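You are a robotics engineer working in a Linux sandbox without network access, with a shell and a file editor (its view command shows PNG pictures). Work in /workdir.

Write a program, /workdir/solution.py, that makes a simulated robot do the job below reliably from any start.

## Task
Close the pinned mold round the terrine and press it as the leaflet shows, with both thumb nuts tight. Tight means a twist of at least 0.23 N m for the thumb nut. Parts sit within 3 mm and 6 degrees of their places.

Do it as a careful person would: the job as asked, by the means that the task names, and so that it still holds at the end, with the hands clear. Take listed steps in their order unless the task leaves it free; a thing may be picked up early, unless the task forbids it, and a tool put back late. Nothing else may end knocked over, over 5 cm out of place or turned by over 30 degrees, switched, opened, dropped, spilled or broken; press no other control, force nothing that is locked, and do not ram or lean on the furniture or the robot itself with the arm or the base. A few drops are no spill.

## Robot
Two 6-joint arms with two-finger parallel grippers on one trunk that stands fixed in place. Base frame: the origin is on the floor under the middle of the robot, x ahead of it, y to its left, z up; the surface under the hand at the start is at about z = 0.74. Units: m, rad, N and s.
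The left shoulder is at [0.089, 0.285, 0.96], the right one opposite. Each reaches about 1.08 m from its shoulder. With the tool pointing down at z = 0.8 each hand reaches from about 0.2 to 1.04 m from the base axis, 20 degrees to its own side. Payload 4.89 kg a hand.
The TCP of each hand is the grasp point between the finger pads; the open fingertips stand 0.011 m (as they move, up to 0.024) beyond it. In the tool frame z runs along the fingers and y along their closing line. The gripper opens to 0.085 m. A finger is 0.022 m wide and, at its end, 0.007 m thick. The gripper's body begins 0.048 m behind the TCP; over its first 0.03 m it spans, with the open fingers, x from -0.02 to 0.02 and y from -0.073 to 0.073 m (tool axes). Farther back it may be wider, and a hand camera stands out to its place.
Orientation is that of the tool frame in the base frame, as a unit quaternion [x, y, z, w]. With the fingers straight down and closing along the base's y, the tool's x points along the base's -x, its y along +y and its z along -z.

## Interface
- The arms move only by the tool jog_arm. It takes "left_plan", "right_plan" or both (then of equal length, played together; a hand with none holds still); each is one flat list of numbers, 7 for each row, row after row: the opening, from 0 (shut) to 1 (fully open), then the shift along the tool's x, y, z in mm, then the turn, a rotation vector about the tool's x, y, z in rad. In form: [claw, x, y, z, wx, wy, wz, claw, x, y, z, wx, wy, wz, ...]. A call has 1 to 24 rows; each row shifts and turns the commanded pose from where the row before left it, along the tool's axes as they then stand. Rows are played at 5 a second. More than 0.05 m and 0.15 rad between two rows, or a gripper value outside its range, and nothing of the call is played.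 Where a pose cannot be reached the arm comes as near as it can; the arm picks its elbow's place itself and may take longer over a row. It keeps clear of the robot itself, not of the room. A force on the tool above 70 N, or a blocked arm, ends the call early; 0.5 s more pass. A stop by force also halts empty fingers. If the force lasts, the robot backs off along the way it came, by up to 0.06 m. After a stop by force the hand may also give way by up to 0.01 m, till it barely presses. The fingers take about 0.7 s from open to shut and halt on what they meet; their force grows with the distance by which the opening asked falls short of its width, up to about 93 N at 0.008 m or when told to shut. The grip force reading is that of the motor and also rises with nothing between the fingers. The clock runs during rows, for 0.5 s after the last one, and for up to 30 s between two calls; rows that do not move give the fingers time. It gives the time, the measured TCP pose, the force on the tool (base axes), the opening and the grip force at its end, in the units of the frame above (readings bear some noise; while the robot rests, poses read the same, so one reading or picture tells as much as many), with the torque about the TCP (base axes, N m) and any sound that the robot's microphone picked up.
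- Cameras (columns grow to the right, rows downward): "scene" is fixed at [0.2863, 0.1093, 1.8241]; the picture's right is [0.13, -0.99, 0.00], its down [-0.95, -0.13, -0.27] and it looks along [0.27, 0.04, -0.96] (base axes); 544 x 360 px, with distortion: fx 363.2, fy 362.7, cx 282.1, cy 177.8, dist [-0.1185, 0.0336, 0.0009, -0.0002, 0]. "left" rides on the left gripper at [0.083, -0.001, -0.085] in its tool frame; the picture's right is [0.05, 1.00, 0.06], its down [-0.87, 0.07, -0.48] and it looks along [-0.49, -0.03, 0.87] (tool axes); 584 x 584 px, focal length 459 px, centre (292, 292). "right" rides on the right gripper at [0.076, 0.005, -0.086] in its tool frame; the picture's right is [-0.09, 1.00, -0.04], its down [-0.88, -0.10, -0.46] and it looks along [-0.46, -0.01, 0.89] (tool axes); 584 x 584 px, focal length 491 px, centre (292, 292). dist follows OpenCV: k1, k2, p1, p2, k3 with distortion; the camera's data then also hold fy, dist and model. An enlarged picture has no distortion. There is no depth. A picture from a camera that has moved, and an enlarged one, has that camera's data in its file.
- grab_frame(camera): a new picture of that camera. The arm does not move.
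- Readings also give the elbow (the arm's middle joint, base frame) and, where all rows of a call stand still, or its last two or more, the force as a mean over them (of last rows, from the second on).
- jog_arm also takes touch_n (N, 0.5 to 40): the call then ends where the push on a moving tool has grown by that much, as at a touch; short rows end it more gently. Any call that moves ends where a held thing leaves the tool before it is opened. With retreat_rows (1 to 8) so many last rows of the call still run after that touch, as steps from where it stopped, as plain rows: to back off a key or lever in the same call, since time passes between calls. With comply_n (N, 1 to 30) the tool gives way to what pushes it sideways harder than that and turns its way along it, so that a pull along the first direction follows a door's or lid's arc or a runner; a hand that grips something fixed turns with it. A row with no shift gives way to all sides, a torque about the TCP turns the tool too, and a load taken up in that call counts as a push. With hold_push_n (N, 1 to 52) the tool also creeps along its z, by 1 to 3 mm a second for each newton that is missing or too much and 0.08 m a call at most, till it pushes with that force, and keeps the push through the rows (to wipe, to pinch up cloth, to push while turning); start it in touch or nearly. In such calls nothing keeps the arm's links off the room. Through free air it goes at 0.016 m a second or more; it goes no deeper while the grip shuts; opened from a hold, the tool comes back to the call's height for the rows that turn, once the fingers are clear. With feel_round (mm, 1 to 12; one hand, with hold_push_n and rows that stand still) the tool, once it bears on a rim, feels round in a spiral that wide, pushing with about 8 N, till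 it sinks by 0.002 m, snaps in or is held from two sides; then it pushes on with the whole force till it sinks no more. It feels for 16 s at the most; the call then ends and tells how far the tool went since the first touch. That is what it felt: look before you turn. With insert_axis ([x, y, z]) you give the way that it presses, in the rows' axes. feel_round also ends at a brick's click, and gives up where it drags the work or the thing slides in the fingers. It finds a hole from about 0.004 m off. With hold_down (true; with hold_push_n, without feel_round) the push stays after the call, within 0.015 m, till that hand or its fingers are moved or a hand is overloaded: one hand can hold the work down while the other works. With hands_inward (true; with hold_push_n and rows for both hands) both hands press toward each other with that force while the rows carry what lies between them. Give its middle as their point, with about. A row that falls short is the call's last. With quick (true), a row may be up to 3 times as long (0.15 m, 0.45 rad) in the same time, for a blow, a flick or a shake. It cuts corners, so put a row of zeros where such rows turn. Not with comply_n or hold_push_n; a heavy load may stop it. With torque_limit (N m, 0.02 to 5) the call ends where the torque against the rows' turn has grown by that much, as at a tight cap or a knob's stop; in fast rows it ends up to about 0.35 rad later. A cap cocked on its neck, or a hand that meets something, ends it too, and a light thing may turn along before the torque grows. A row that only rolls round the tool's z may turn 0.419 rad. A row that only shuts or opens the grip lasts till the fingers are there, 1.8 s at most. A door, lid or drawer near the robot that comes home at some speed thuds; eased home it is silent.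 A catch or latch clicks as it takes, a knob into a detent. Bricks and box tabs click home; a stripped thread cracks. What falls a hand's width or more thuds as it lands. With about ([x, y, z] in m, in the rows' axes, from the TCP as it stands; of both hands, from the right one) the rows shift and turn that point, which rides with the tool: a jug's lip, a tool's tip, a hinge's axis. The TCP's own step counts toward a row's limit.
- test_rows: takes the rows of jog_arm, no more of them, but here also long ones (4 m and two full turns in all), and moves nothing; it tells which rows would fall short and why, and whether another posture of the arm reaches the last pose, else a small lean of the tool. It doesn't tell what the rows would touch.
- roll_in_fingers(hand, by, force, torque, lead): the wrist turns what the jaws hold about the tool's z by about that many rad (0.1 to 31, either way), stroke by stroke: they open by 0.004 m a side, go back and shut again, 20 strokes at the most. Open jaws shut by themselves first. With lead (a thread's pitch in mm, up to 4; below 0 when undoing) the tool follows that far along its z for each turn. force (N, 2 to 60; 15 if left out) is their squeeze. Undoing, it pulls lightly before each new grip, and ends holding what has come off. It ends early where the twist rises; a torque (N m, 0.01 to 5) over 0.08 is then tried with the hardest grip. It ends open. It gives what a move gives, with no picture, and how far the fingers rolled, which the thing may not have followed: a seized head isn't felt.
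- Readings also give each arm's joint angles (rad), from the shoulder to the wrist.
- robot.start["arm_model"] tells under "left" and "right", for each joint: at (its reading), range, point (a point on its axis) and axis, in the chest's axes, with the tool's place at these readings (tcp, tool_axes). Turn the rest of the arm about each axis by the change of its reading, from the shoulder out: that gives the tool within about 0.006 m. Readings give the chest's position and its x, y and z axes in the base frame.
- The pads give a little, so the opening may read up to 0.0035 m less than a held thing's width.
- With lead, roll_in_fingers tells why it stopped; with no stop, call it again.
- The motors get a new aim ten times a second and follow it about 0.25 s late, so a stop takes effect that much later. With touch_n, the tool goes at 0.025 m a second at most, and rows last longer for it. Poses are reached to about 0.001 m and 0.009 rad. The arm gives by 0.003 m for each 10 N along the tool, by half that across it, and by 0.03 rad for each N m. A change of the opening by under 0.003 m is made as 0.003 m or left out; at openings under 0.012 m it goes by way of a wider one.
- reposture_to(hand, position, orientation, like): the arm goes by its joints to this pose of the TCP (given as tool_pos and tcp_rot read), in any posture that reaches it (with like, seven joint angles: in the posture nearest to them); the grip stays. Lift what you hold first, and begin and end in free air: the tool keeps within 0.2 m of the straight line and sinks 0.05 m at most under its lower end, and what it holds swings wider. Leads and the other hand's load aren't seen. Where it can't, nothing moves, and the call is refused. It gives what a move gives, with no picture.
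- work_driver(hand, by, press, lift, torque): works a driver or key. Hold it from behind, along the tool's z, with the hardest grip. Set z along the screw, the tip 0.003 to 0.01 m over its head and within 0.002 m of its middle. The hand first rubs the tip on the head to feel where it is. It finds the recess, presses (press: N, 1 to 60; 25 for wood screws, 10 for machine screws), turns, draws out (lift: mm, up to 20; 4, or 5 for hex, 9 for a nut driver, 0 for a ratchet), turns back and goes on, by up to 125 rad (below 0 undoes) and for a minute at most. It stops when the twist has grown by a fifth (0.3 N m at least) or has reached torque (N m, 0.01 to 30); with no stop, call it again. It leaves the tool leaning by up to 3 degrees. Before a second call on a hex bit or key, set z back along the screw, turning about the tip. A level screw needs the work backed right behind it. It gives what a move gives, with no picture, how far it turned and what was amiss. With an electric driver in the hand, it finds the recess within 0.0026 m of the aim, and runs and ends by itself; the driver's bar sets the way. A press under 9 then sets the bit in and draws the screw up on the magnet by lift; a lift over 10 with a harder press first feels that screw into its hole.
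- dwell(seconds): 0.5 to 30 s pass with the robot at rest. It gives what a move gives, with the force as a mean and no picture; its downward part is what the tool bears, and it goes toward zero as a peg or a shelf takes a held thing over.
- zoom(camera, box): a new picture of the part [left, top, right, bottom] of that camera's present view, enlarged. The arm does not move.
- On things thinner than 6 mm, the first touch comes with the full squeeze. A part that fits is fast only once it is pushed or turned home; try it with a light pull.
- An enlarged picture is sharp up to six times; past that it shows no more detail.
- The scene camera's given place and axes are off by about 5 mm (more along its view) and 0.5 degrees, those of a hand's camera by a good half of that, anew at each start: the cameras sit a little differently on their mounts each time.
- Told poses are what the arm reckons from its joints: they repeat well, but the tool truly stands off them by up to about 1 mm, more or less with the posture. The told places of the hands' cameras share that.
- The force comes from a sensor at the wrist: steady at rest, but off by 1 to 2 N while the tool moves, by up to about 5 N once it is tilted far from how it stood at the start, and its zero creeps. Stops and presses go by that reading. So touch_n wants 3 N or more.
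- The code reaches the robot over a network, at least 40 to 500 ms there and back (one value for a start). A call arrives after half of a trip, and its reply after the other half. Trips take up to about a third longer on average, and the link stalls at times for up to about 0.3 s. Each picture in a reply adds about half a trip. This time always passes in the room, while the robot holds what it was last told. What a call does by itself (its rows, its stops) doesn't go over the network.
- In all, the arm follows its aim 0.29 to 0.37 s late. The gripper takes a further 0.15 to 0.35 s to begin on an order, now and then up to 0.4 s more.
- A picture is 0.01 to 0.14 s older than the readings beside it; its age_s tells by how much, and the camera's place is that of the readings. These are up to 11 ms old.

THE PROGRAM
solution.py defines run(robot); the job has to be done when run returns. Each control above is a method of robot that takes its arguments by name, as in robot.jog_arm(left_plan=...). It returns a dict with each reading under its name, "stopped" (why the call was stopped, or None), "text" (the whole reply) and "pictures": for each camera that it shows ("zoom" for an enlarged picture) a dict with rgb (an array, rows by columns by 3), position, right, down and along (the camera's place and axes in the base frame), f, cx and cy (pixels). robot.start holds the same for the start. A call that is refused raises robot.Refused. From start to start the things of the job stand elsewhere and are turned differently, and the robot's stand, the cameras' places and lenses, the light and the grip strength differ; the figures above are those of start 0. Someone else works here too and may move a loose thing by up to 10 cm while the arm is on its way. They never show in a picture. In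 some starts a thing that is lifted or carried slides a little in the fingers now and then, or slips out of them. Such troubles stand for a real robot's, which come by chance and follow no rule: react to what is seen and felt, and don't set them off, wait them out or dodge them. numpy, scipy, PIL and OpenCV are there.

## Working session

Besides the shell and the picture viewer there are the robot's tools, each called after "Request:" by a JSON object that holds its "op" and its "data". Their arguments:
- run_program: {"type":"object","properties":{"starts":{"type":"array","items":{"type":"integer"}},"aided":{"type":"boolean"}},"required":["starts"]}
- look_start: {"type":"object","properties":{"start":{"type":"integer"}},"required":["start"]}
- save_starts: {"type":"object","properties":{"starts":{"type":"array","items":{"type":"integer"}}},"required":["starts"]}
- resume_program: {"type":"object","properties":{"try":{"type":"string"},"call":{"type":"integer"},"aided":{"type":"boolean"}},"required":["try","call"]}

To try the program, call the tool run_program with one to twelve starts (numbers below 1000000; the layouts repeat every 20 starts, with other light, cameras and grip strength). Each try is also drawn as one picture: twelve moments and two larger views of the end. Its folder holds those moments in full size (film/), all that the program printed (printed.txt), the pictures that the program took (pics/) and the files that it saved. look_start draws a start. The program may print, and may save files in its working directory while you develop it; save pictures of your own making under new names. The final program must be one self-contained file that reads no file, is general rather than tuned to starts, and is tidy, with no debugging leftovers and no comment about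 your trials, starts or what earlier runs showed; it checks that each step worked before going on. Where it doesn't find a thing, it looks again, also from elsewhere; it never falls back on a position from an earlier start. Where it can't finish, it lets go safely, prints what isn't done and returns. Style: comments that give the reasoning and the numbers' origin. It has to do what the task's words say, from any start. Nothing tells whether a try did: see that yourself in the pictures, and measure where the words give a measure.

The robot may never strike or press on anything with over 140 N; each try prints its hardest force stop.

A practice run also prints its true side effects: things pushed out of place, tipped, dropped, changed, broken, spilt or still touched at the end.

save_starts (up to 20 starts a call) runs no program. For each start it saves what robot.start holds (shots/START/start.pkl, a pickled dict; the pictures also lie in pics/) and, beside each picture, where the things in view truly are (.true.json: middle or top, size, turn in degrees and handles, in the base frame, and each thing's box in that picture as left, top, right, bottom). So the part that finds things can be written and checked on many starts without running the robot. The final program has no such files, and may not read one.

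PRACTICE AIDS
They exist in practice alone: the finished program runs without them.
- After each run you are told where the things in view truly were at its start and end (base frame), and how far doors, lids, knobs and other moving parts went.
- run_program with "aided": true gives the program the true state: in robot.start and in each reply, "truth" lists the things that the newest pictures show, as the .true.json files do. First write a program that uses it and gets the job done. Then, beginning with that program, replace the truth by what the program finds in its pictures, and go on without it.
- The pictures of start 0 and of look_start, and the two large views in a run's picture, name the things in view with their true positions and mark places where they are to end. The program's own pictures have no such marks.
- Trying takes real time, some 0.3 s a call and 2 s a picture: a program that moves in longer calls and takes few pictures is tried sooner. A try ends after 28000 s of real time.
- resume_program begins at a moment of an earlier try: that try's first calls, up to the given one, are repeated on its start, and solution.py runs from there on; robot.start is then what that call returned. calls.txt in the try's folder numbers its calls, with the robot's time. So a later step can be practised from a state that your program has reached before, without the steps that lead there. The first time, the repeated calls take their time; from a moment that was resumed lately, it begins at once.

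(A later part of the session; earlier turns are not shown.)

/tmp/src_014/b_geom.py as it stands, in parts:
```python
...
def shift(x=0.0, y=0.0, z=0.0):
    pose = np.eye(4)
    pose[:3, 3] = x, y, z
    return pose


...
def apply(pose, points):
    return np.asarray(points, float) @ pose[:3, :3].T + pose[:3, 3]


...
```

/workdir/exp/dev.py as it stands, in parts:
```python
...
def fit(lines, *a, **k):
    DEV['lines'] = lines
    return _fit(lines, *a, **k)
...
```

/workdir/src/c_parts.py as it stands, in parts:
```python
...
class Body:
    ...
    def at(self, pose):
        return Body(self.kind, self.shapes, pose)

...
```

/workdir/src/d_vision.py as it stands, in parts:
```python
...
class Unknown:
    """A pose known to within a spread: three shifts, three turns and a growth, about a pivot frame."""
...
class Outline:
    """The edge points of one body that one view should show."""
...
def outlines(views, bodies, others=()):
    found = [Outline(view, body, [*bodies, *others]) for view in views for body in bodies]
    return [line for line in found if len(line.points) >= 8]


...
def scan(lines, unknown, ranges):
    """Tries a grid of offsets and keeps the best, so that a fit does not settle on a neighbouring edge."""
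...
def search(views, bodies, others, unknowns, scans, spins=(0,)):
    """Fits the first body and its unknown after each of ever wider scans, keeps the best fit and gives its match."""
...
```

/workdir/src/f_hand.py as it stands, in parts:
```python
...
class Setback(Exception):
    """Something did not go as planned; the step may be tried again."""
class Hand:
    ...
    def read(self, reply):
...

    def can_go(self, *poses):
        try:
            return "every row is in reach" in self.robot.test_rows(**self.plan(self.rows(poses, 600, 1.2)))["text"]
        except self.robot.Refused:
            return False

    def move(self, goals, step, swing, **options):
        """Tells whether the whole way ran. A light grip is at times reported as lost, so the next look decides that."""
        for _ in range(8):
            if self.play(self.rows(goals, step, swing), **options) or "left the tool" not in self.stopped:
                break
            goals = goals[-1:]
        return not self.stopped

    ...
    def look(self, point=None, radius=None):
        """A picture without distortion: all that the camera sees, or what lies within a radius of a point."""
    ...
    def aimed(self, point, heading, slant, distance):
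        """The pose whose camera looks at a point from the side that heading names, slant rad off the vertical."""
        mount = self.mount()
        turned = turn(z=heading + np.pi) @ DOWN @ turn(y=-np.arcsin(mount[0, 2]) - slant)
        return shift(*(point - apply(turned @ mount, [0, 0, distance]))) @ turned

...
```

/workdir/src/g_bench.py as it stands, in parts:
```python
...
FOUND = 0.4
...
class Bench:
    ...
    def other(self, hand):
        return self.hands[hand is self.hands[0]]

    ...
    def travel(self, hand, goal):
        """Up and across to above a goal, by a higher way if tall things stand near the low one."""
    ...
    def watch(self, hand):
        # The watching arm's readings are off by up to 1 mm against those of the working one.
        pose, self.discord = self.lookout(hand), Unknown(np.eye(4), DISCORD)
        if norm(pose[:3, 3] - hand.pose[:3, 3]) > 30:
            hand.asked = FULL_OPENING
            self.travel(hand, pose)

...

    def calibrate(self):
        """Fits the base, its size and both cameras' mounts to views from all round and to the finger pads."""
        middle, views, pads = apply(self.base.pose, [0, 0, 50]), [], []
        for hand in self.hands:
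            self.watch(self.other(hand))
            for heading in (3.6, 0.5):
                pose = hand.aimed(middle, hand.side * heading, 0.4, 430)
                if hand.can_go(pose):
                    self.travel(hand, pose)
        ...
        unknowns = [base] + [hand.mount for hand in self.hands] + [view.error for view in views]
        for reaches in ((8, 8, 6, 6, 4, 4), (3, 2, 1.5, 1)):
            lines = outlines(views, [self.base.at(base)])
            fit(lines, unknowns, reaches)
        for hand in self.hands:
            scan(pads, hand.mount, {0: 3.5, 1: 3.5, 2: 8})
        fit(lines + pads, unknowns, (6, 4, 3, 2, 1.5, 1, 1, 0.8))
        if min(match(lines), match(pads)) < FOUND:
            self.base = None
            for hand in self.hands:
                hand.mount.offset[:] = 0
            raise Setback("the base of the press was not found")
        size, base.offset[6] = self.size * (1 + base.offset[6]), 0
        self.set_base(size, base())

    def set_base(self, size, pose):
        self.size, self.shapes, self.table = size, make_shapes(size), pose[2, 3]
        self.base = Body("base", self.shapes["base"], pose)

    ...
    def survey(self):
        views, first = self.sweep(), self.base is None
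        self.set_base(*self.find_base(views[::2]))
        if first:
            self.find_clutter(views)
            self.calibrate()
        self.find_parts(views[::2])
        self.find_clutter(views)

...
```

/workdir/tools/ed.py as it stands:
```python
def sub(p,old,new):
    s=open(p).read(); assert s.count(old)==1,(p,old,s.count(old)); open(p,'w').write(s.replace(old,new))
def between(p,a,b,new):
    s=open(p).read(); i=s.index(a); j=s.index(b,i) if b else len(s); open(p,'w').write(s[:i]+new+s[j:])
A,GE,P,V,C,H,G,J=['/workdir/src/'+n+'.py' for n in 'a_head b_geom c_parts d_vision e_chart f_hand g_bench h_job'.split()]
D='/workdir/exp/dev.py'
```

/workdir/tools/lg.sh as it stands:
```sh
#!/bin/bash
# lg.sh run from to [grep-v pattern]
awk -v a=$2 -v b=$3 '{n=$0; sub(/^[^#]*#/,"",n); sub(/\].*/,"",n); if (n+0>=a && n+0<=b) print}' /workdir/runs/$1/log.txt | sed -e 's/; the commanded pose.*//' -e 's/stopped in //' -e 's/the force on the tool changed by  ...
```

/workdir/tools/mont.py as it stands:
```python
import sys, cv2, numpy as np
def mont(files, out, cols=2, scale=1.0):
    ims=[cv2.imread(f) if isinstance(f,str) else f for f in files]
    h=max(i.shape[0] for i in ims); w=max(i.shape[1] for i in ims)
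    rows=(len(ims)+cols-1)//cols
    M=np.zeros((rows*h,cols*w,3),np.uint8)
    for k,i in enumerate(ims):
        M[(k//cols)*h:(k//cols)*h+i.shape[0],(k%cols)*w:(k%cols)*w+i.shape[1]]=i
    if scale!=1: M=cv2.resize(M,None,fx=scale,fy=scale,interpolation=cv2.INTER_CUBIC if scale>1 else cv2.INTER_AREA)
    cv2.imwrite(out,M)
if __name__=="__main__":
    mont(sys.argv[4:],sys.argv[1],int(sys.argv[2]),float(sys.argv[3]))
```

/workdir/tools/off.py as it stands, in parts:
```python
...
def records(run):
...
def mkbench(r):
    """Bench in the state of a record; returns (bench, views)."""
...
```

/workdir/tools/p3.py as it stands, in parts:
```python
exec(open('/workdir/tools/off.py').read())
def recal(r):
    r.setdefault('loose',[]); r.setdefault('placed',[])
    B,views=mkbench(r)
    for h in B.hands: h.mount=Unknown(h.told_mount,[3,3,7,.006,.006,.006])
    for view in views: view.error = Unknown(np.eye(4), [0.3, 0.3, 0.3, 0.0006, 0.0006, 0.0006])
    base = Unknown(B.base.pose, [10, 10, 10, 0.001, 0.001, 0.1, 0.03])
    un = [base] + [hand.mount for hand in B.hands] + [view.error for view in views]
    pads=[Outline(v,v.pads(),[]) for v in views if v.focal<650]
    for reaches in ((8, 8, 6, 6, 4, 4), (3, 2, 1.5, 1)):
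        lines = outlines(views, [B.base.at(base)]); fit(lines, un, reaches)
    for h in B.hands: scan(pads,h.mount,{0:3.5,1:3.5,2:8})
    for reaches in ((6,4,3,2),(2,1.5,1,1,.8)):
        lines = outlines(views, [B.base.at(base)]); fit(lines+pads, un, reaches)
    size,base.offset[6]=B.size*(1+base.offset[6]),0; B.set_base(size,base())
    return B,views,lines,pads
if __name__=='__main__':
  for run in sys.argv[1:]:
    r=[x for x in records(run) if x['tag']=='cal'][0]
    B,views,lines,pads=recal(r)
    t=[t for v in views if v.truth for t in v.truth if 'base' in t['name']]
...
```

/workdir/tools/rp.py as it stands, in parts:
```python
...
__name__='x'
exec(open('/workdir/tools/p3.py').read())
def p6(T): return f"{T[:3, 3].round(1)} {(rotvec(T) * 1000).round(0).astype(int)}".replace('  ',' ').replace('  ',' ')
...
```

```bash
cd /workdir && tools/lg.sh 015_start49 74 185 "go |SURVEY" | cut -c1-200; ls runs/015_start49/o* | head -24 | tr '\n' ' '; python3 -c "
import cv2,numpy as np,glob
cv2.imwrite('v/a.png',np.vstack([cv2.imread(glob.glob(f)[0]) for f in ('runs/015_start46/o079*','runs/015_start49/o087*')]))"
```

```text
[#78] measure terrine dbase [0.3 3.7 -1.4] [-2 0 1] dpart [2 -0 -0.2] [2 5 1] OFF [2 3 147.2] [-3 -7 1] te81:0.74 te115:0.73 ba857:0.74 [0.53, 0.74, 0.72, 0.72, 0.72]
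[#80] feel r [440 1 788] err [-0.1 -0.7 -0.6] [0 -0 -2] F [0 0.3 -5.6] w 55.7 
[#82] measure terrine dbase [0.1 0.4 -0.1] [0 0 1] dpart [-0.3 0.1 0.1] [1 -1 -1] OFF [-0.1 0.4 4 ] [-2 3 1] te81:0.90 ba53:0.06 te99:0.76 ba661:0.72 [0.66, 0.66, 0.8, 0.8, 0.8]
[#83] feel r [440 2 782] err [-0 -0.2 1.1] [-3 -2 1] F [-0.2 0 -4 ] w 56.1 
[#83] lowered (0, 0) [0.4 -1.89]
[#84] open_to 64.6 -> 64.9 F [0.2 0.1 -0.2]
[#87] INSPECT terrine dbase [0.1 -3.7 -0.6] [-0 0 -2] dpart [-0.8 -3.6 -0.5] [0 0 2] OFF [-0.8 -3.6 -0.5] [-0 -0 2] te128:0.88 ba436:0.85 te116:0.65 ba618:0.54 [0.56, 0.63, 0.77, 0.78]
[#87] SETBACK the terrine did not stay in its place
[#137] CHOOSE terrine [437 1 745] right lean 0 at [-0 0 34] goal [0 0 16]
[#141] confirm terrine [2.3 0.2 2.4] [-21 -5 1] z 17.2 te128:0.90
[#142] feel r [438 1 835] err [-0.5 -0.2 0.1] [6 -1 4] F [0 0.5 0 ] w 82.5 
[#143] confirm terrine [-0.3 -0.1 -0.1] [-3 2 -0] z 17.1 te130:0.85 te184:0.84
[#144] feel r [439 2 782] err [0.6 0.3 0.4] [1 -1 7] F [0.1 0.3 0.1] w 82.5 
[#145] open_to 54.1 -> 56.1 F [0.8 0.7 0.3]
[#150] measure terrine dbase [1.1 2.9 1.4] [-0 0 1] dpart [0.8 -0.1 0.5] [-1 4 -0] OFF [-1.4 -2.2 143.4] [5 0 -1] te80:0.75 te117:0.74 ba857:0.74 [0.74, 0.74, 0.74, 0.73, 0.74]
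[#152] feel r [438 -1 788] err [-1.9 -1 -0 ] [-5 4 -3] F [0.3 0 -5.5] w 56.1 
[#154] measure terrine dbase [0 -2 -0.9] [-0 -0 -1] dpart [0.1 -0 -0.4] [-1 -11 -1] OFF [-2.2 1.9 5.9] [-4 -5 1] te80:0.89 ba105:0.95 te100:0.65 ba657:0.68 [0.72, 0.69, 0.74, 0.74, 0.74]
[#155] feel r [441 -2 787] err [0.7 0.1 0.6] [-2 -7 -1] F [0.2 0.4 -5.6] w 56.1 
[#157] measure terrine dbase [0 -0 0.1] [0 0 1] dpart [-0.1 -0 0 ] [-1 0 -1] OFF [0.9 0.1 5.2] [-4 -5 -0] te80:0.88 ba97:0.96 te101:0.65 ba662:0.69 [0.72, 0.72, 0.74, 0.74, 0.74]
[#158] feel r [440 -3 782] err [-0.2 -0.6 3.4] [3 -2 -0] F [0.2 0.1 -5.3] w 56.1 TOUCH
[#158] lowered (0, 0) [0.73 0.35]
[#159] open_to 64.6 -> 64.9 F [0.3 0.4 0.5]
[#162] INSPECT terrine dbase [0.5 -0.2 1.1] [-0 -0 -0] dpart [0.4 0.1 0.3] [0 0 1] OFF [0.4 0.1 0.3] [0 -0 1] te130:0.88 ba475:0.85 te116:0.73 ba662:0.70 [0.78, 0.78, 0.81, 0.81]
[#162] CHOOSE long wall [535 287 729] left lean 0 at [0 -0 79] goal [0 34 10]
[#165] confirm long wall [-1.1 0 0.5] [-1 -0 -0] z -0.5 lo279:0.64
[#166] feel l [534 285 830] err [-1.3 -0.8 -0.3] [1 4 3] F [-0.4 0.3 0 ] w 15.2 
[#167] confirm long wall [1.1 -0.3 1.4] [-2 -0 2] z 0.9 lo279:0.65 lo259:0.76
[#168] feel l [535 287 810] err [-0.3 0.2 0 ] [-1 -1 -7] F [-0.7 -0.2 0.6] w 15.2 
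[#169] open_to 0 -> 4.0 F [-0.6 -0.2 0.1]
[#174] measure long wall dbase [-0.8 -0.4 -0.2] [0 0 -2] dpart [-0.5 0.3 -1.8] [-3 -5 -0] OFF [0.1 -0.3 150.9] [-5 5 5] lo169:0.64 ba294:0.75 lo269:0.63 ba665:0.50 [0.6, 0.59, 0.64, 0.66, 0.66]
[#176] feel l [428 29 829] err [0.5 0.2 -1 ] [-0 2 -2] F [-0.6 -0.4 -1.5] w 4.0 
[#178] measure long wall dbase [0.3 0.3 -0.1] [0 -0 3] dpart [0.1 0.3 -1.3] [3 0 1] OFF [0.4 0.2 11.3] [8 3 -4] lo173:0.57 ba160:0.89 lo187:0.71 ba655:0.50 [0.56, 0.53, 0.64, 0.62, 0.62]
[#179] feel l [428 29 822] err [0.2 -0.4 3 ] [7 -2 -4] F [-1.1 -1.3 -2.2] w 4.0 TOUCH
[#179] lowered (0, 0) [0.7 4.96]
[#181] feel l [428 30 828] err [0.5 0.2 0 ] [-1 -1 -4] F [-0.3 0 -1.8] w 4.0 
[#183] measure long wall dbase [0 0.2 -0.1] [0 -0 -1] dpart [0.1 -0.3 0.4] [-6 -2 3] OFF [0.2 -0.3 10.6] [-11 2 -4] lo173:0.53 ba138:0.91 lo187:0.67 ba657:0.50 [0.56, 0.52, 0.6, 0.6, 0.6]
[#184] feel l [428 29 820] err [-0.1 0.2 0.5] [-2 4 5] F [0.1 -0.5 -1 ] w 4.0 
[#185] feel l [428 28 820] err [0.1 -0.3 7.4] [4 5 5] F [-0.7 0.1 1.1] w 4.0 TOUCH
[#185] lowered (0, 0) [0.74 2.44]
runs/015_start49/o067_cal.jpg runs/015_start49/o069_rterrine.jpg runs/015_start49/o071_rterrine.jpg runs/015_start49/o078_mterrine.jpg runs/015_start49/o082_mterrine.jpg runs/015_start49/o087_iterrine.jpg runs/015_start49/o141_rterrine.jpg runs/015_start49/o143_rterrine.jpg runs/015_start49/o150_mterrine.jpg runs/015_start49/o154_mterrine.jpg runs/015_start49/o157_mterrine.jpg runs/015_start49/o162_iterrine.jpg runs/015_start49/o165_rlongwall.jpg runs/015_start49/o167_rlongwall.jpg runs/015_start49/o174_mlongwall.jpg runs/015_start49/o178_mlongwall.jpg runs/015_start49/o183_mlongwall.jpg runs/015_start49/o189_mlongwall.jpg runs/015_start49/o192_mlongwall.jpg runs/015_start49/o197_mlongwall.jpg runs/015_start49/o200_mlongwall.jpg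 runs/015_start49/o203_mlongwall.jpg runs/015_start49/o208_mlongwall.jpg runs/015_start49/o213_mlongwall.jpg 
```

View /workdir/v/a.png

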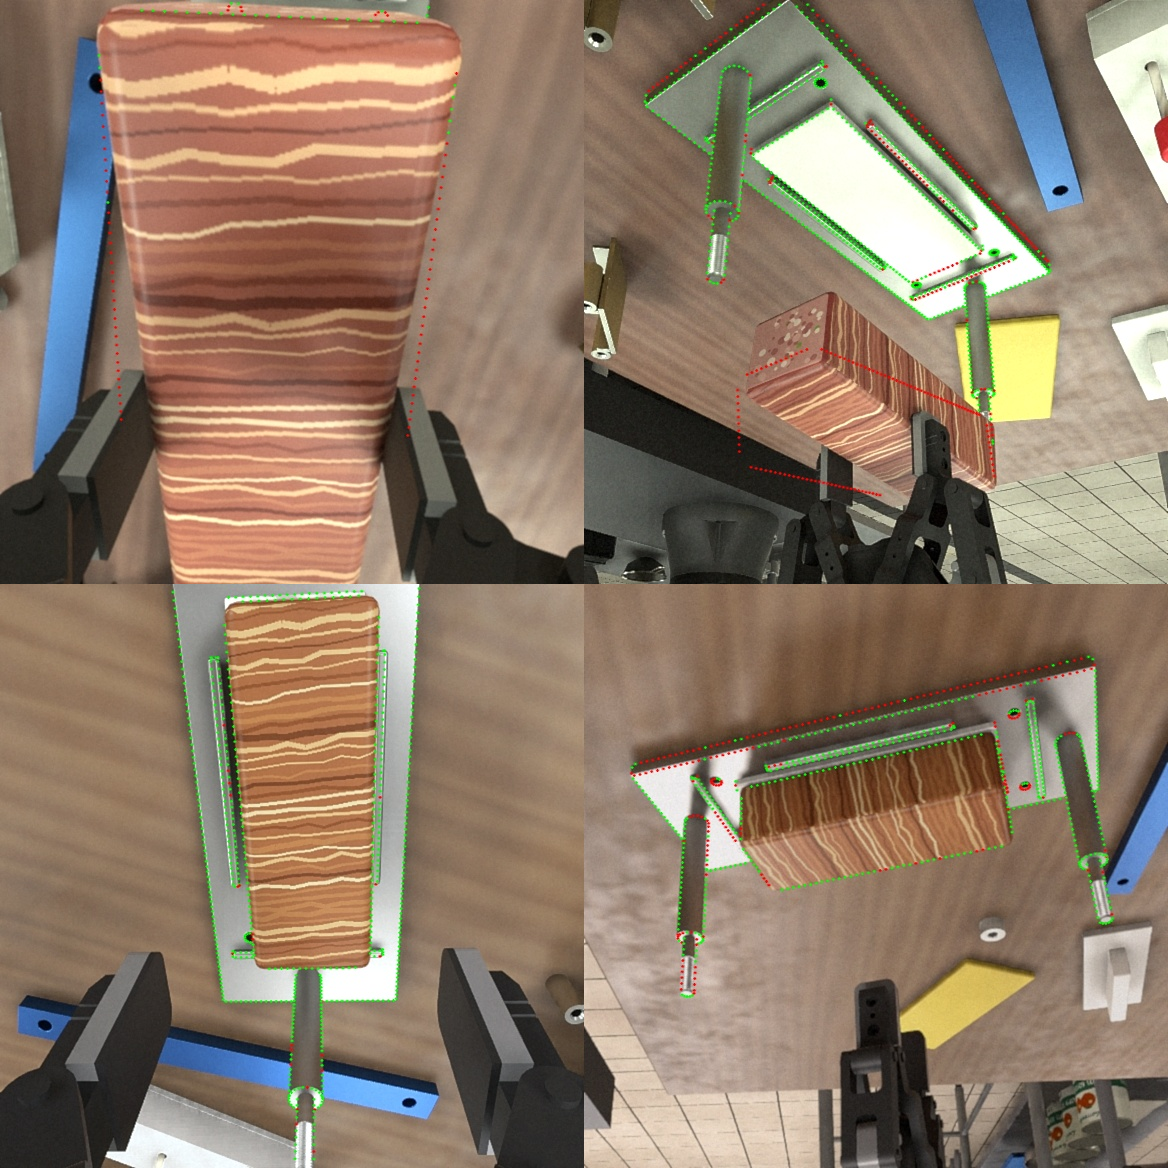

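```bash
cd /workdir && grep -h "CAL" runs/015_start*/log.txt | sed -e 's/  */ /g' | cut -c1-300; tools/lg.sh 015_start49 46 67 | cut -c1-60 | tr '\n' ' '; python3 -c "
import cv2,numpy as np,glob
a=[cv2.imread(glob.glob(f)[0]) for f in ('runs/015_start49/o*cal*','runs/015_start52/o*cal*')]
a=[np.pad(x,((0,0),(0,584*6-x.shape[1]),(0,0))) for x in a]
cv2.imwrite('v/a.png',np.vstack([a[0][:,:1752],a[0][:,1752:]]))"
```

```text
[ 98.0 #68] CAL size 0.9578 base [493.2 -95.2 746.2] [ 0. -0. 1321.] [array([ 0.31, -2.2 , 3.23]), array([-0.96, 1.73, 0.46])] ba832:0.73 ba832:0.72 ba847:0.71 ba820:0.82 ba820:0.80 ba826:0.68 pa103:0.80 pa103:0.74 pa118:0.92 pa118:0.94
[ 91.9 #68] CAL size 1.0376 base [558.5 -58.5 743.5] [ 1. 1. 1619.] [array([-1.26, 0.53, 2.56]), array([2.13, 1.02, 0.13])] ba885:0.69 ba884:0.70 ba889:0.60 ba884:0.64 ba889:0.69 ba893:0.64 pa147:0.89 pa147:0.91 pa135:0.84 pa135:0.86
[ 85.7 #67] CAL size 1.0566 base [482.2 -21.3 742.1] [ 0. 0. 2657.] [array([-0.45, -0.71, -0.06]), array([ 1.64, 0.54, -1.64])] ba900:0.60 ba892:0.64 ba915:0.52 ba849:0.62 ba825:0.62 ba904:0.35 pa91:0.91 pa91:0.91 pa109:0.93 pa109:0.91
[ 81.7 #67] CAL size 0.9937 base [438.6 -3.2 734.9] [ 2. -0. 341.] [array([ 2.66, -0.51, 2.63]), array([ 3.25, -0.95, 1.73])] ba817:0.76 ba815:0.72 ba852:0.71 ba860:0.72 ba860:0.73 ba855:0.34 pa120:0.83 pa120:0.82 pa131:0.91 pa131:0.86
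[ 91.0 #65] CAL size 1.0779 base [705.4 -33.4 736. ] [ 1. -0. 1489.] [array([ 0.54, -1.7 , -8.59]), array([ 0.16, 0.6 , -3.89])] ba905:0.48 ba911:0.39 ba851:0.40 ba860:0.51 ba919:0.53 pa110:0.64 pa115:0.83 pa115:0.86
[ 92.3 #67] CAL size 0.998 base [585.4 -81.7 735.8] [ 0. -1. 2475.] [array([-0.92, -1.7 , 0.46]), array([1.82, 0.74, 4.19])] ba855:0.77 ba853:0.77 ba851:0.72 ba820:0.79 ba820:0.79 ba850:0.73 pa136:0.90 pa136:0.87 pa137:0.84 pa137:0.88
[#47] go r [415 -436 1098] err [-0.2 -0.5 0.3] [-0 4 4] F [0 [#49] go r [381 -468 1098] err [0.1 0.8 0.3] [-3 -8 -10] F [ [#51] go r [493 -303 1079] err [-1 0.3 -0.4] [-0 5 7] F [0.8 [#53] go l [371 -63 1101] err [2.5 0.8 -0.1] [4 3 4] F [-0.7 [#56] go l [507 59 1101] err [-1.1 -0.2 -0.9] [3 1 -1] F [-0 [#59] go l [390 298 1087] err [0.4 -0.7 -0.9] [-7 -1 5] F [0 [#61] go r [366 58 1094] err [0.6 -0.2 0.3] [1 2 -2] F [-0.2 [#64] go r [512 -68 1093] err [0.4 0.5 -0.3] [-4 -3 3] F [-0 [#67] go r [493 -304 1078] err [-1.2 -0.4 -1.1] [8 1 -7] F [ [#67] CAL size 0.9937 base [438.6 -3.2 734.9] [2 -0 341] [ar [#67] SURVEY 16 loose 3787 clutter cpu 27 bar[642 12 -5] pla [#67] CHOOSE terrine [433 -289 730] right lean 0 at [0 -0 34 
```

View /workdir/v/a.png

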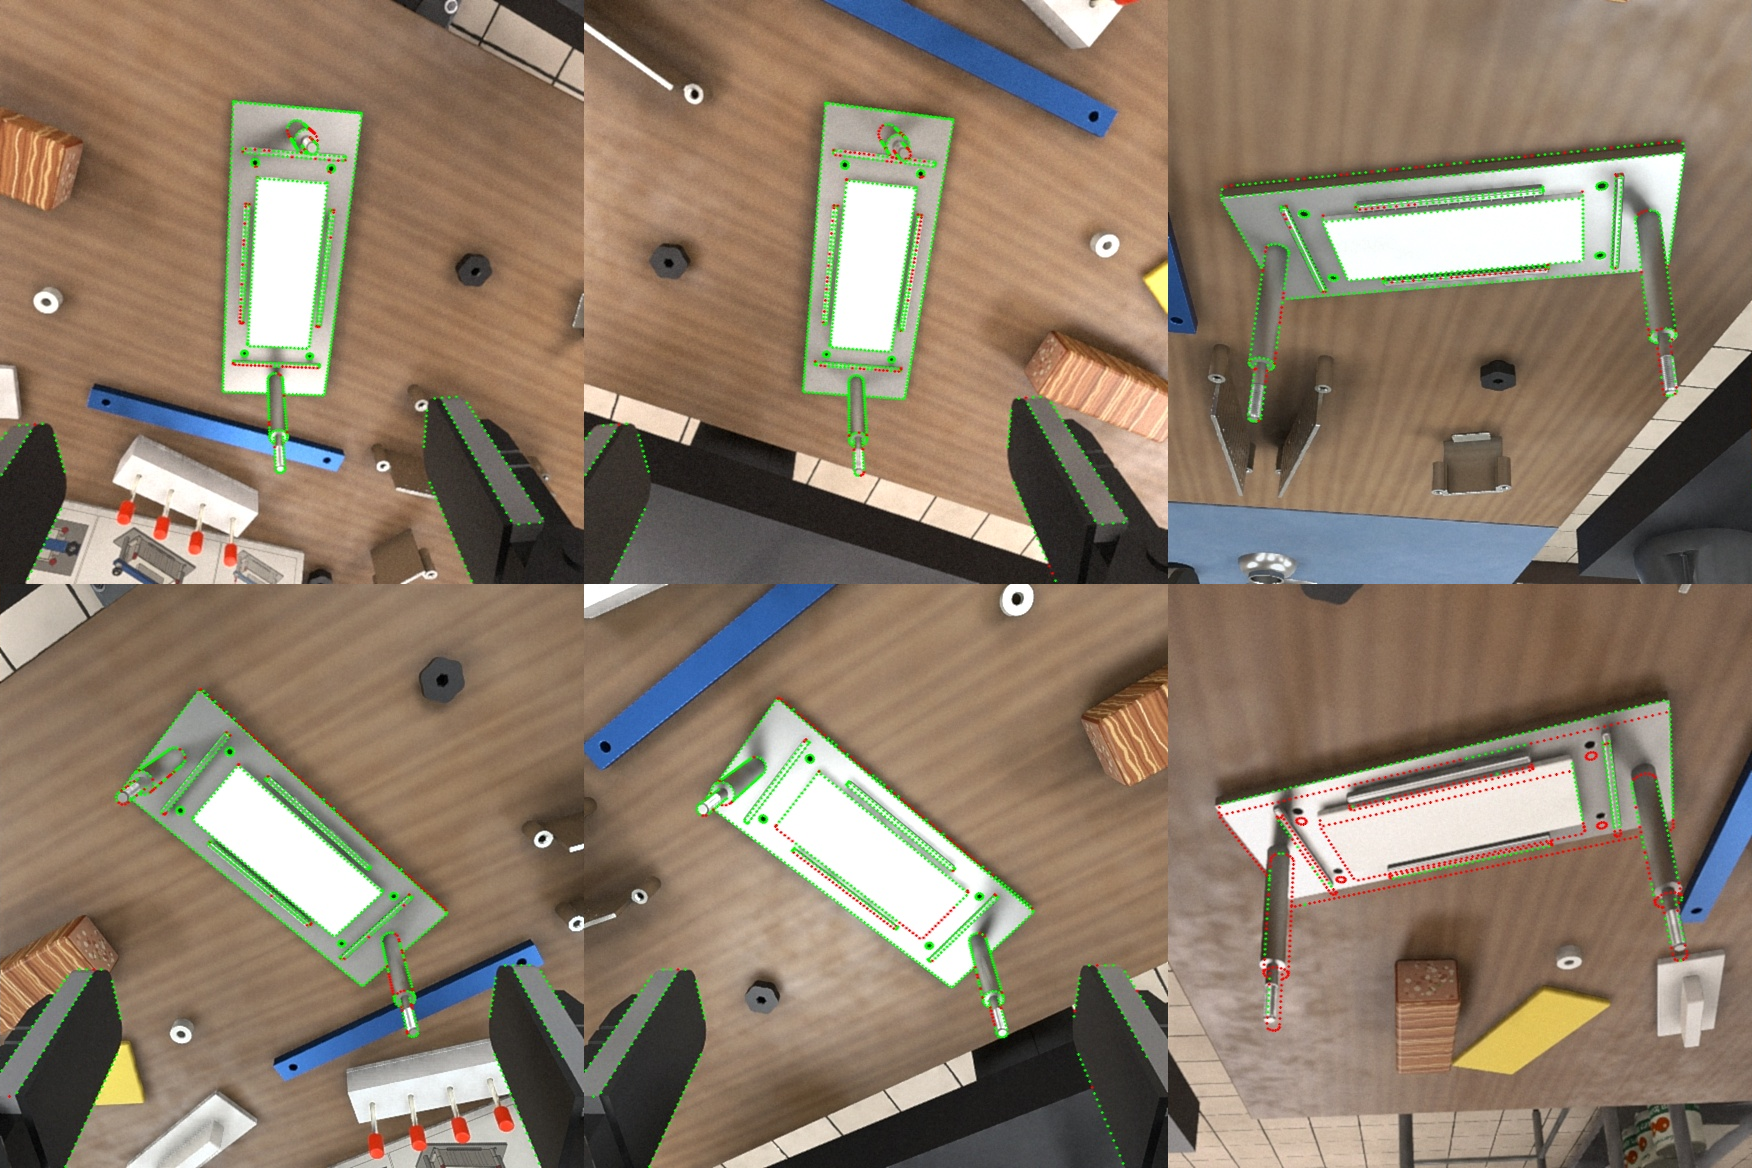

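```bash
cd /workdir && python3 - <<'EOF'
exec(open('/workdir/tools/ed.py').read())
between(G,'    def calibrate(self','    def set_base','''    def circle_base(self):
        """Views of the base from all round: steep ones that also show the finger pads, and flat ones."""
        middle, steep, flat = apply(self.base.pose, [0, 0, 50]), [], []
        for hand in self.hands:
            self.watch(self.other(hand))
            for heading in (3.6, 0.5):
                poses = [hand.aimed(middle, hand.side * heading, slant, 430) for slant in (0.4, 0.2, 0, -0.2)]
                self.travel(hand, max(poses, key=hand.reaches))
                steep.append(hand.look())
            flat.append(self.other(hand).look(middle, 190))
            self.watch(hand)
        return steep, flat

    def calibrate(self, steep, flat):
        """Fits the base, its size and both cameras' mounts."""
        views, mounts = steep + flat, [hand.mount for hand in self.hands]
        for mount in mounts:
            mount.offset[:] = 0
            pads = [Outline(view, view.pads(), []) for view in steep]
            scan(pads, mount, {0: 6, 1: 6, 2: 12})
            fit(pads, [mount])
        # Each view first finds the base by itself; tied to the others too early, it could settle one edge off.
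        for view in views:
            view.error = Unknown(np.eye(4), [10, 10, 10, 0.02, 0.02, 0.02], shift(z=450))
            search([view], [self.base], [], [view.error], [{0: play, 1: play, 2: 2 * play} for play in (6, 15)])
        base = Unknown(self.base.pose, [10, 10, 10, 0.001, 0.001, 0.1, 0.03])
        for play in (3, 1, 0.4):
            for view in views:
                view.error.spread[:6] = [play] * 3 + [play / 600] * 3
            lines = outlines(views, [self.base.at(base)]) + [Outline(view, view.pads(), []) for view in steep]
            fit(lines, [base, *mounts, *(view.error for view in views)], (2, 1.5, 1, 0.8))
        if min(match([line]) for line in lines) < FOUND:
            self.base = None
            raise Setback("the base of the press was not found")
        size, base.offset[6] = self.size * (1 + base.offset[6]), 0
        self.set_base(size, base())

''')
sub(G,"self.calibrate()","self.calibrate(*self.circle_base())")
between(H,'    def can_go','    def move','')
sub(G,'''            self.base = None
            raise''','''            self.base = None
            for mount in mounts:
                mount.offset[:] = 0
            raise''')
sub(G,'''            mount.offset[:] = 0
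            pads =''','''            pads =''')
open('/workdir/tools/p3.py','w').write('''exec(open('/workdir/tools/off.py').read())
_match=match; MM=[]
def match(l): MM.append(round(_match(l),2)); return _match(l)
def recal(r):
    r.setdefault('loose',[]); r.setdefault('placed',[])
    B,views=mkbench(r)
    for h in B.hands: h.mount=Unknown(h.told_mount,[3,3,7,.006,.006,.006])
    for v in views: v.error=Unknown(np.eye(4),0)
    B.set_base(B.size*(1+r.get('dz',0)/-470),shift(z=r.get('dz',0))@B.base.pose); MM.clear()
    B.calibrate([v for v in views if v.focal<650],[v for v in views if v.focal>650])
    return B,views
if __name__=='__main__':
  for run in sys.argv[1:]:
    r=[x for x in records(run) if x['tag']=='cal'][0]; out=[]
    for r['dz'] in (-8,0,8):
        t0=time.time()
        try: B,views=recal(r); out.append(f'{B.size:.4f} {B.table:.1f}')
        except Setback: out.append('fail')
    print(run,out,MM[-10:],round(time.time()-t0,1),[h.mount.offset[:3].round(1) for h in B.hands],np.abs([v.error.offset[:3] for v in views]).max().round(1))
''')
EOF
python3 tools/p3.py 011_start{1,3,4,9} 015_start{42,46,48,49,52,57}
```

```text
011_start1 ['1.0716 748.2', '1.0715 748.2', '1.0715 748.2'] [0.84, 0.82, 0.82, 0.81, 0.78, 0.76, 0.95, 0.88, 0.93, 0.91] 3.1 [array([ 1.9,  0. , -2. ]), array([ 1.2, -2. ,  4.5])] 0.4
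011_start3 ['0.9999 747.6', '0.9999 747.6', '0.9998 747.6'] [0.84, 0.8, 0.76, 0.8, 0.71, 0.78, 0.92, 0.93, 0.92, 0.91] 3.0 [array([-0.3,  2.5,  9.2]), array([ 2.5, -1.2,  1.4])] 0.5
011_start4 ['0.9509 736.5', '0.9508 736.5', '0.9507 736.5'] [0.74, 0.76, 0.72, 0.62, 0.74, 0.67, 0.91, 0.9, 0.91, 0.93] 2.5 [array([ 0.3, -1.1,  1.1]), array([ 4.1, -2.4,  3.1])] 0.4
011_start9 ['1.0017 729.1', '1.0017 729.0', '1.0016 729.1'] [0.84, 0.79, 0.79, 0.83, 0.77, 0.77, 0.91, 0.95, 0.91, 0.92] 2.8 [array([-0.9,  0.9, -9.5]), array([-0.6,  0.2,  2.9])] 1.0
015_start42 ['0.9579 746.1', '0.9578 746.2', '0.9577 746.2'] [0.76, 0.74, 0.84, 0.83, 0.75, 0.71, 0.86, 0.8, 0.92, 0.93] 3.3 [array([ 0.3, -2.2,  3.2]), array([-0.9,  1.7,  0.5])] 0.5
015_start46 ['1.0376 743.5', '1.0376 743.5', '1.0375 743.5'] [0.78, 0.78, 0.69, 0.75, 0.69, 0.72, 0.91, 0.93, 0.86, 0.89] 3.1 [array([-1.3,  0.5,  2.6]), array([2.1, 1. , 0.1])] 0.4
015_start48 ['1.0547 743.4', '1.0547 743.4', '1.0546 743.5'] [0.78, 0.75, 0.81, 0.79, 0.77, 0.77, 0.91, 0.92, 0.94, 0.93] 3.1 [array([-0.5, -0.5, -0.1]), array([ 1.6,  0.4, -1.6])] 0.4
015_start49 ['1.0022 729.7', '1.0022 729.7', '1.0020 729.8'] [0.78, 0.75, 0.74, 0.74, 0.78, 0.73, 0.89, 0.87, 0.94, 0.9] 2.8 [array([ 2.6, -0.4,  2.6]), array([ 3.1, -0.4,  1.5])] 0.3
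015_start52 ['1.0564 744.8', '1.0563 744.8', '1.0563 744.8'] [0.76, 0.76, 0.84, 0.71, 0.74, 0.68, 0.76, 0.92, 0.83, 0.83] 2.3 [array([ 0.2, -2.3, -6.4]), array([ 0.4, -0.5, -3.4])] 0.8
015_start57 ['0.9981 735.8', '0.9980 735.9', '0.9980 735.9'] [0.77, 0.77, 0.8, 0.8, 0.74, 0.75, 0.92, 0.89, 0.89, 0.94] 2.9 [array([-0.9, -1.7,  0.4]), array([1.8, 0.7, 4.2])] 0.4
```

```bash
cd /workdir && tools/lg.sh 015_start48 305 340 "go " | cut -c1-200; tools/lg.sh 015_start48 341 470 | grep -E "lowered|INSPECT" | cut -c1-150 | tr '\n' ' '; echo; tools/lg.sh 015_start48 495 499 | cut -c1-150;  tools/lg.sh 015_start57 508 515 | cut -c1-150; grep SURVEY runs/015_start57/log.txt | tail -1; python3 -c "
import cv2,numpy as np,glob
cv2.imwrite('v/a.png',cv2.imread(sorted(glob.glob('runs/015_start48/o*mspacer*'))[2]))"
```

```text
[#306] measure bar dbase [-0.1 -0.3 0 ] [-0 0 0] dpart [-0.1 0 0.1] [-1 -0 -1] OFF [-0.4 0.6 47.8] [1 -2 2] ba101:0.93 ba126:0.88 ba268:0.90 ba495:0.73 [0.77, 0.77, 0.9, 0.9, 0.9]
[#307] feel l [481 -21 916] err [-0.5 -0.1 -0.7] [5 -2 3] F [0.1 0.1 -2.4] w 25.2 
[#308] feel l [481 -21 879] err [-0.2 0 5.6] [1 -1 -2] F [1 0.6 -1.9] w 25.2 TOUCH
[#308] lowered (0, 0) [0.46 0.56]
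[#309] open_to 32.4 -> 32.4 F [1.1 0.2 -0.4]
[#312] INSPECT bar dbase [-0.2 0.5 0.1] [0 0 0] dpart [0.2 -0.5 -0.3] [-17 0 -2] OFF [0.4 -0.5 0.3] [-18 1 -5] ba172:0.93 ba129:0.88 ba264:0.88 ba450:0.74 [0.78, 0.78, 0.87, 0.88]
[#312] CHOOSE spacer [790 91 745] left lean 0 at [0 0 26] goal [134 0 120]
[#314] confirm spacer [-0 -0 0.5] [-0 0 0] z 3.0 sp68:0.92
[#316] feel l [790 92 797] err [0.2 1.1 0 ] [-0 2 -6] F [0.6 0.4 -0.6] w 35.2 
[#317] confirm spacer [0 0.2 0.3] [-0 0 -0] z 3.4 sp68:0.91 sp128:0.89
[#318] feel l [789 91 772] err [-0.8 0.3 -0 ] [-0 2 5] F [1.1 -0.3 -0.6] w 35.2 
[#319] open_to 0 -> 22.8 F [1 0.2 -0.5]
[#324] measure spacer dbase [0.3 0.3 -1.3] [-0 -0 -0] dpart [0.2 -0 0.1] [-0 3 -0] OFF [0.2 0.9 52.1] [1 -0 -5] sp91:0.69 ba153:0.83 ba448:0.73 [0.75, 0.75, 0.69, 0.69, 0.69]
[#325] feel l [363 40 924] err [0.1 -0.1 0.3] [4 -5 6] F [0.7 0.9 -0.4] w 22.8 
[#327] measure spacer dbase [0 -0.1 -0 ] [0 0 -1] dpart [0.1 -0 -0.1] [-0 2 -0] OFF [0.4 -0.1 35.4] [3 -2 4] sp91:0.63 ba152:0.80 ba441:0.74 [0.75, 0.75, 0.66, 0.66, 0.63]
[#328] feel l [363 41 914] err [0.2 -0.2 0.2] [-2 -0 -4] F [0.2 0.8 -0.3] w 22.8 
[#329] feel l [363 40 891] err [0.5 -0.3 7.6] [-2 -0 -4] F [1.2 0.2 -0.1] w 22.8 TOUCH
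[#329] lowered (0, 0) [0.67 2.58]
[#331] feel l [362 41 924] err [0 -0.1 0.3] [-2 -0 6] F [0.5 -0.1 -0.7] w 22.8 
[#333] measure spacer dbase [0 0.1 0.1] [-0 -0 0] dpart [-0 -0.1 0 ] [-0 3 -0] OFF [0.1 -0.1 34.9] [-2 -3 6] sp91:0.64 ba150:0.81 ba441:0.74 [0.75, 0.75, 0.65, 0.66, 0.65]
[#334] feel l [362 41 914] err [-0.1 -0 0.1] [4 -9 -4] F [1.5 0 -0.1] w 22.8 
[#335] feel l [363 41 891] err [0.2 -0 7.5] [2 -3 -2] F [1.1 0.1 0.2] w 22.8 TOUCH
[#335] lowered (0, 0) [0.32 2.49]
[#337] feel l [362 41 923] err [-0.1 0.3 -0.1] [-4 -3 -4] F [0.7 0 -0.8] w 22.8 
[#339] measure spacer dbase [-0.2 -0.2 -0.1] [-0 0 -0] dpart [0 -0.1 -0 ] [-0 0 -0] OFF [-0.1 -0.1 34.8] [-4 -2 -5] sp91:0.65 ba153:0.81 ba440:0.74 [0.75, 0.75, 0.66, 0.65, 0.65]
[#340] feel l [362 41 915] err [-0.6 -0.4 0.4] [4 3 6] F [1.1 0.4 -0.9] w 22.8 
[#341] lowered (0, 0.8) [1.04 2.51] [#347] lowered (0, -0.8) [0.76 2.42] [#353] lowered (0.8, 0) [0.61 2.33] [#359] lowered (-0.8, 0) [0.76 4.9 ] [#365] lowered (0, 1.5) [1.07 2.47] [#370] lowered (0, -1.5) [0.92 29.96] [#376] lowered (1.5, 0) [1.33 2.25] [#382] lowered (-1.5, 0) [0.16 5.03] [#462] lowered (0, 0) [0.49 -0.12] [#466] INSPECT spacer dbase [-0 -0.1 0 ] [0 0 1] dpart [-0.8 -0.5 -1.4] [2 -9 -0] OFF [-0.9 0 -1.5] [5 -2 3] sp96:0.86 ba149:0.80 sp51:0.76 ba446:0.66 
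[#495] feel r [770 -270 773] err [-0.4 -0.4 0.3] [-1 -1 -1] F [0.5 0 0.6] w 46.4 
[#496] open_to 0 -> 33.6 F [0.2 0.1 1.1]
[#497] go r [770 -270 833] err [-0.2 -0.2 -0.4] [0 0 0] F [0.1 0.3 0.2] w 33.6 
[#498] STOP jog_arm row 3 (right hand): the held thing left the tool
[#498] SETBACK the nut slipped out of the fingers
[#498] go r [770 -270 945] err [0.4 0.2 -1.8] [-1 -1 0] F [0.1 0.1 0.4] w 0.0 
[#499] open_to 40.8 -> 41.3 F [0.1 0.1 0 ]
[#508] feel l [922 170 794] err [0.1 -0.5 -0.1] [-0 5 -2] F [0.6 1.5 0.9] w 44.4 
[#509] confirm nut [0.3 0.3 -0.6] [0 0 9] z -0.6 nu79:0.79 nu142:0.81
[#510] feel l [922 171 768] err [0.2 0.3 1.1] [1 -7 -1] F [0 0 1.5] w 44.4 
[#511] open_to 0 -> 32.1 F [0.2 0.1 1.8]
[#512] go l [922 171 828] err [-0.2 -0.1 -0.3] [0 0 -0] F [0.6 1.1 0.1] w 32.1 
[#513] go l [922 171 930] err [0.4 -0.2 -0.5] [0 0 -0] F [0.1 1.5 0.7] w 32.1 
[#514] STOP jog_arm row 8 (left hand): the held thing left the tool
[#514] TEXT jog_arm heard: thud
[#514] SETBACK the nut slipped out of the fingers
[#514] go l [731 -94 931] err [45.2 62.6 0.5] [10 -4 137] F [0.2 -0.1 1.5] w 0.0 
[#515] open_to 38.9 -> 38.7 F [1.2 0.6 0.8]
[ 956.5 #566] SURVEY 2 loose 2623 clutter cpu 9 rack[ 859. -129.   -1.] nut[775. -30.   0.]
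```

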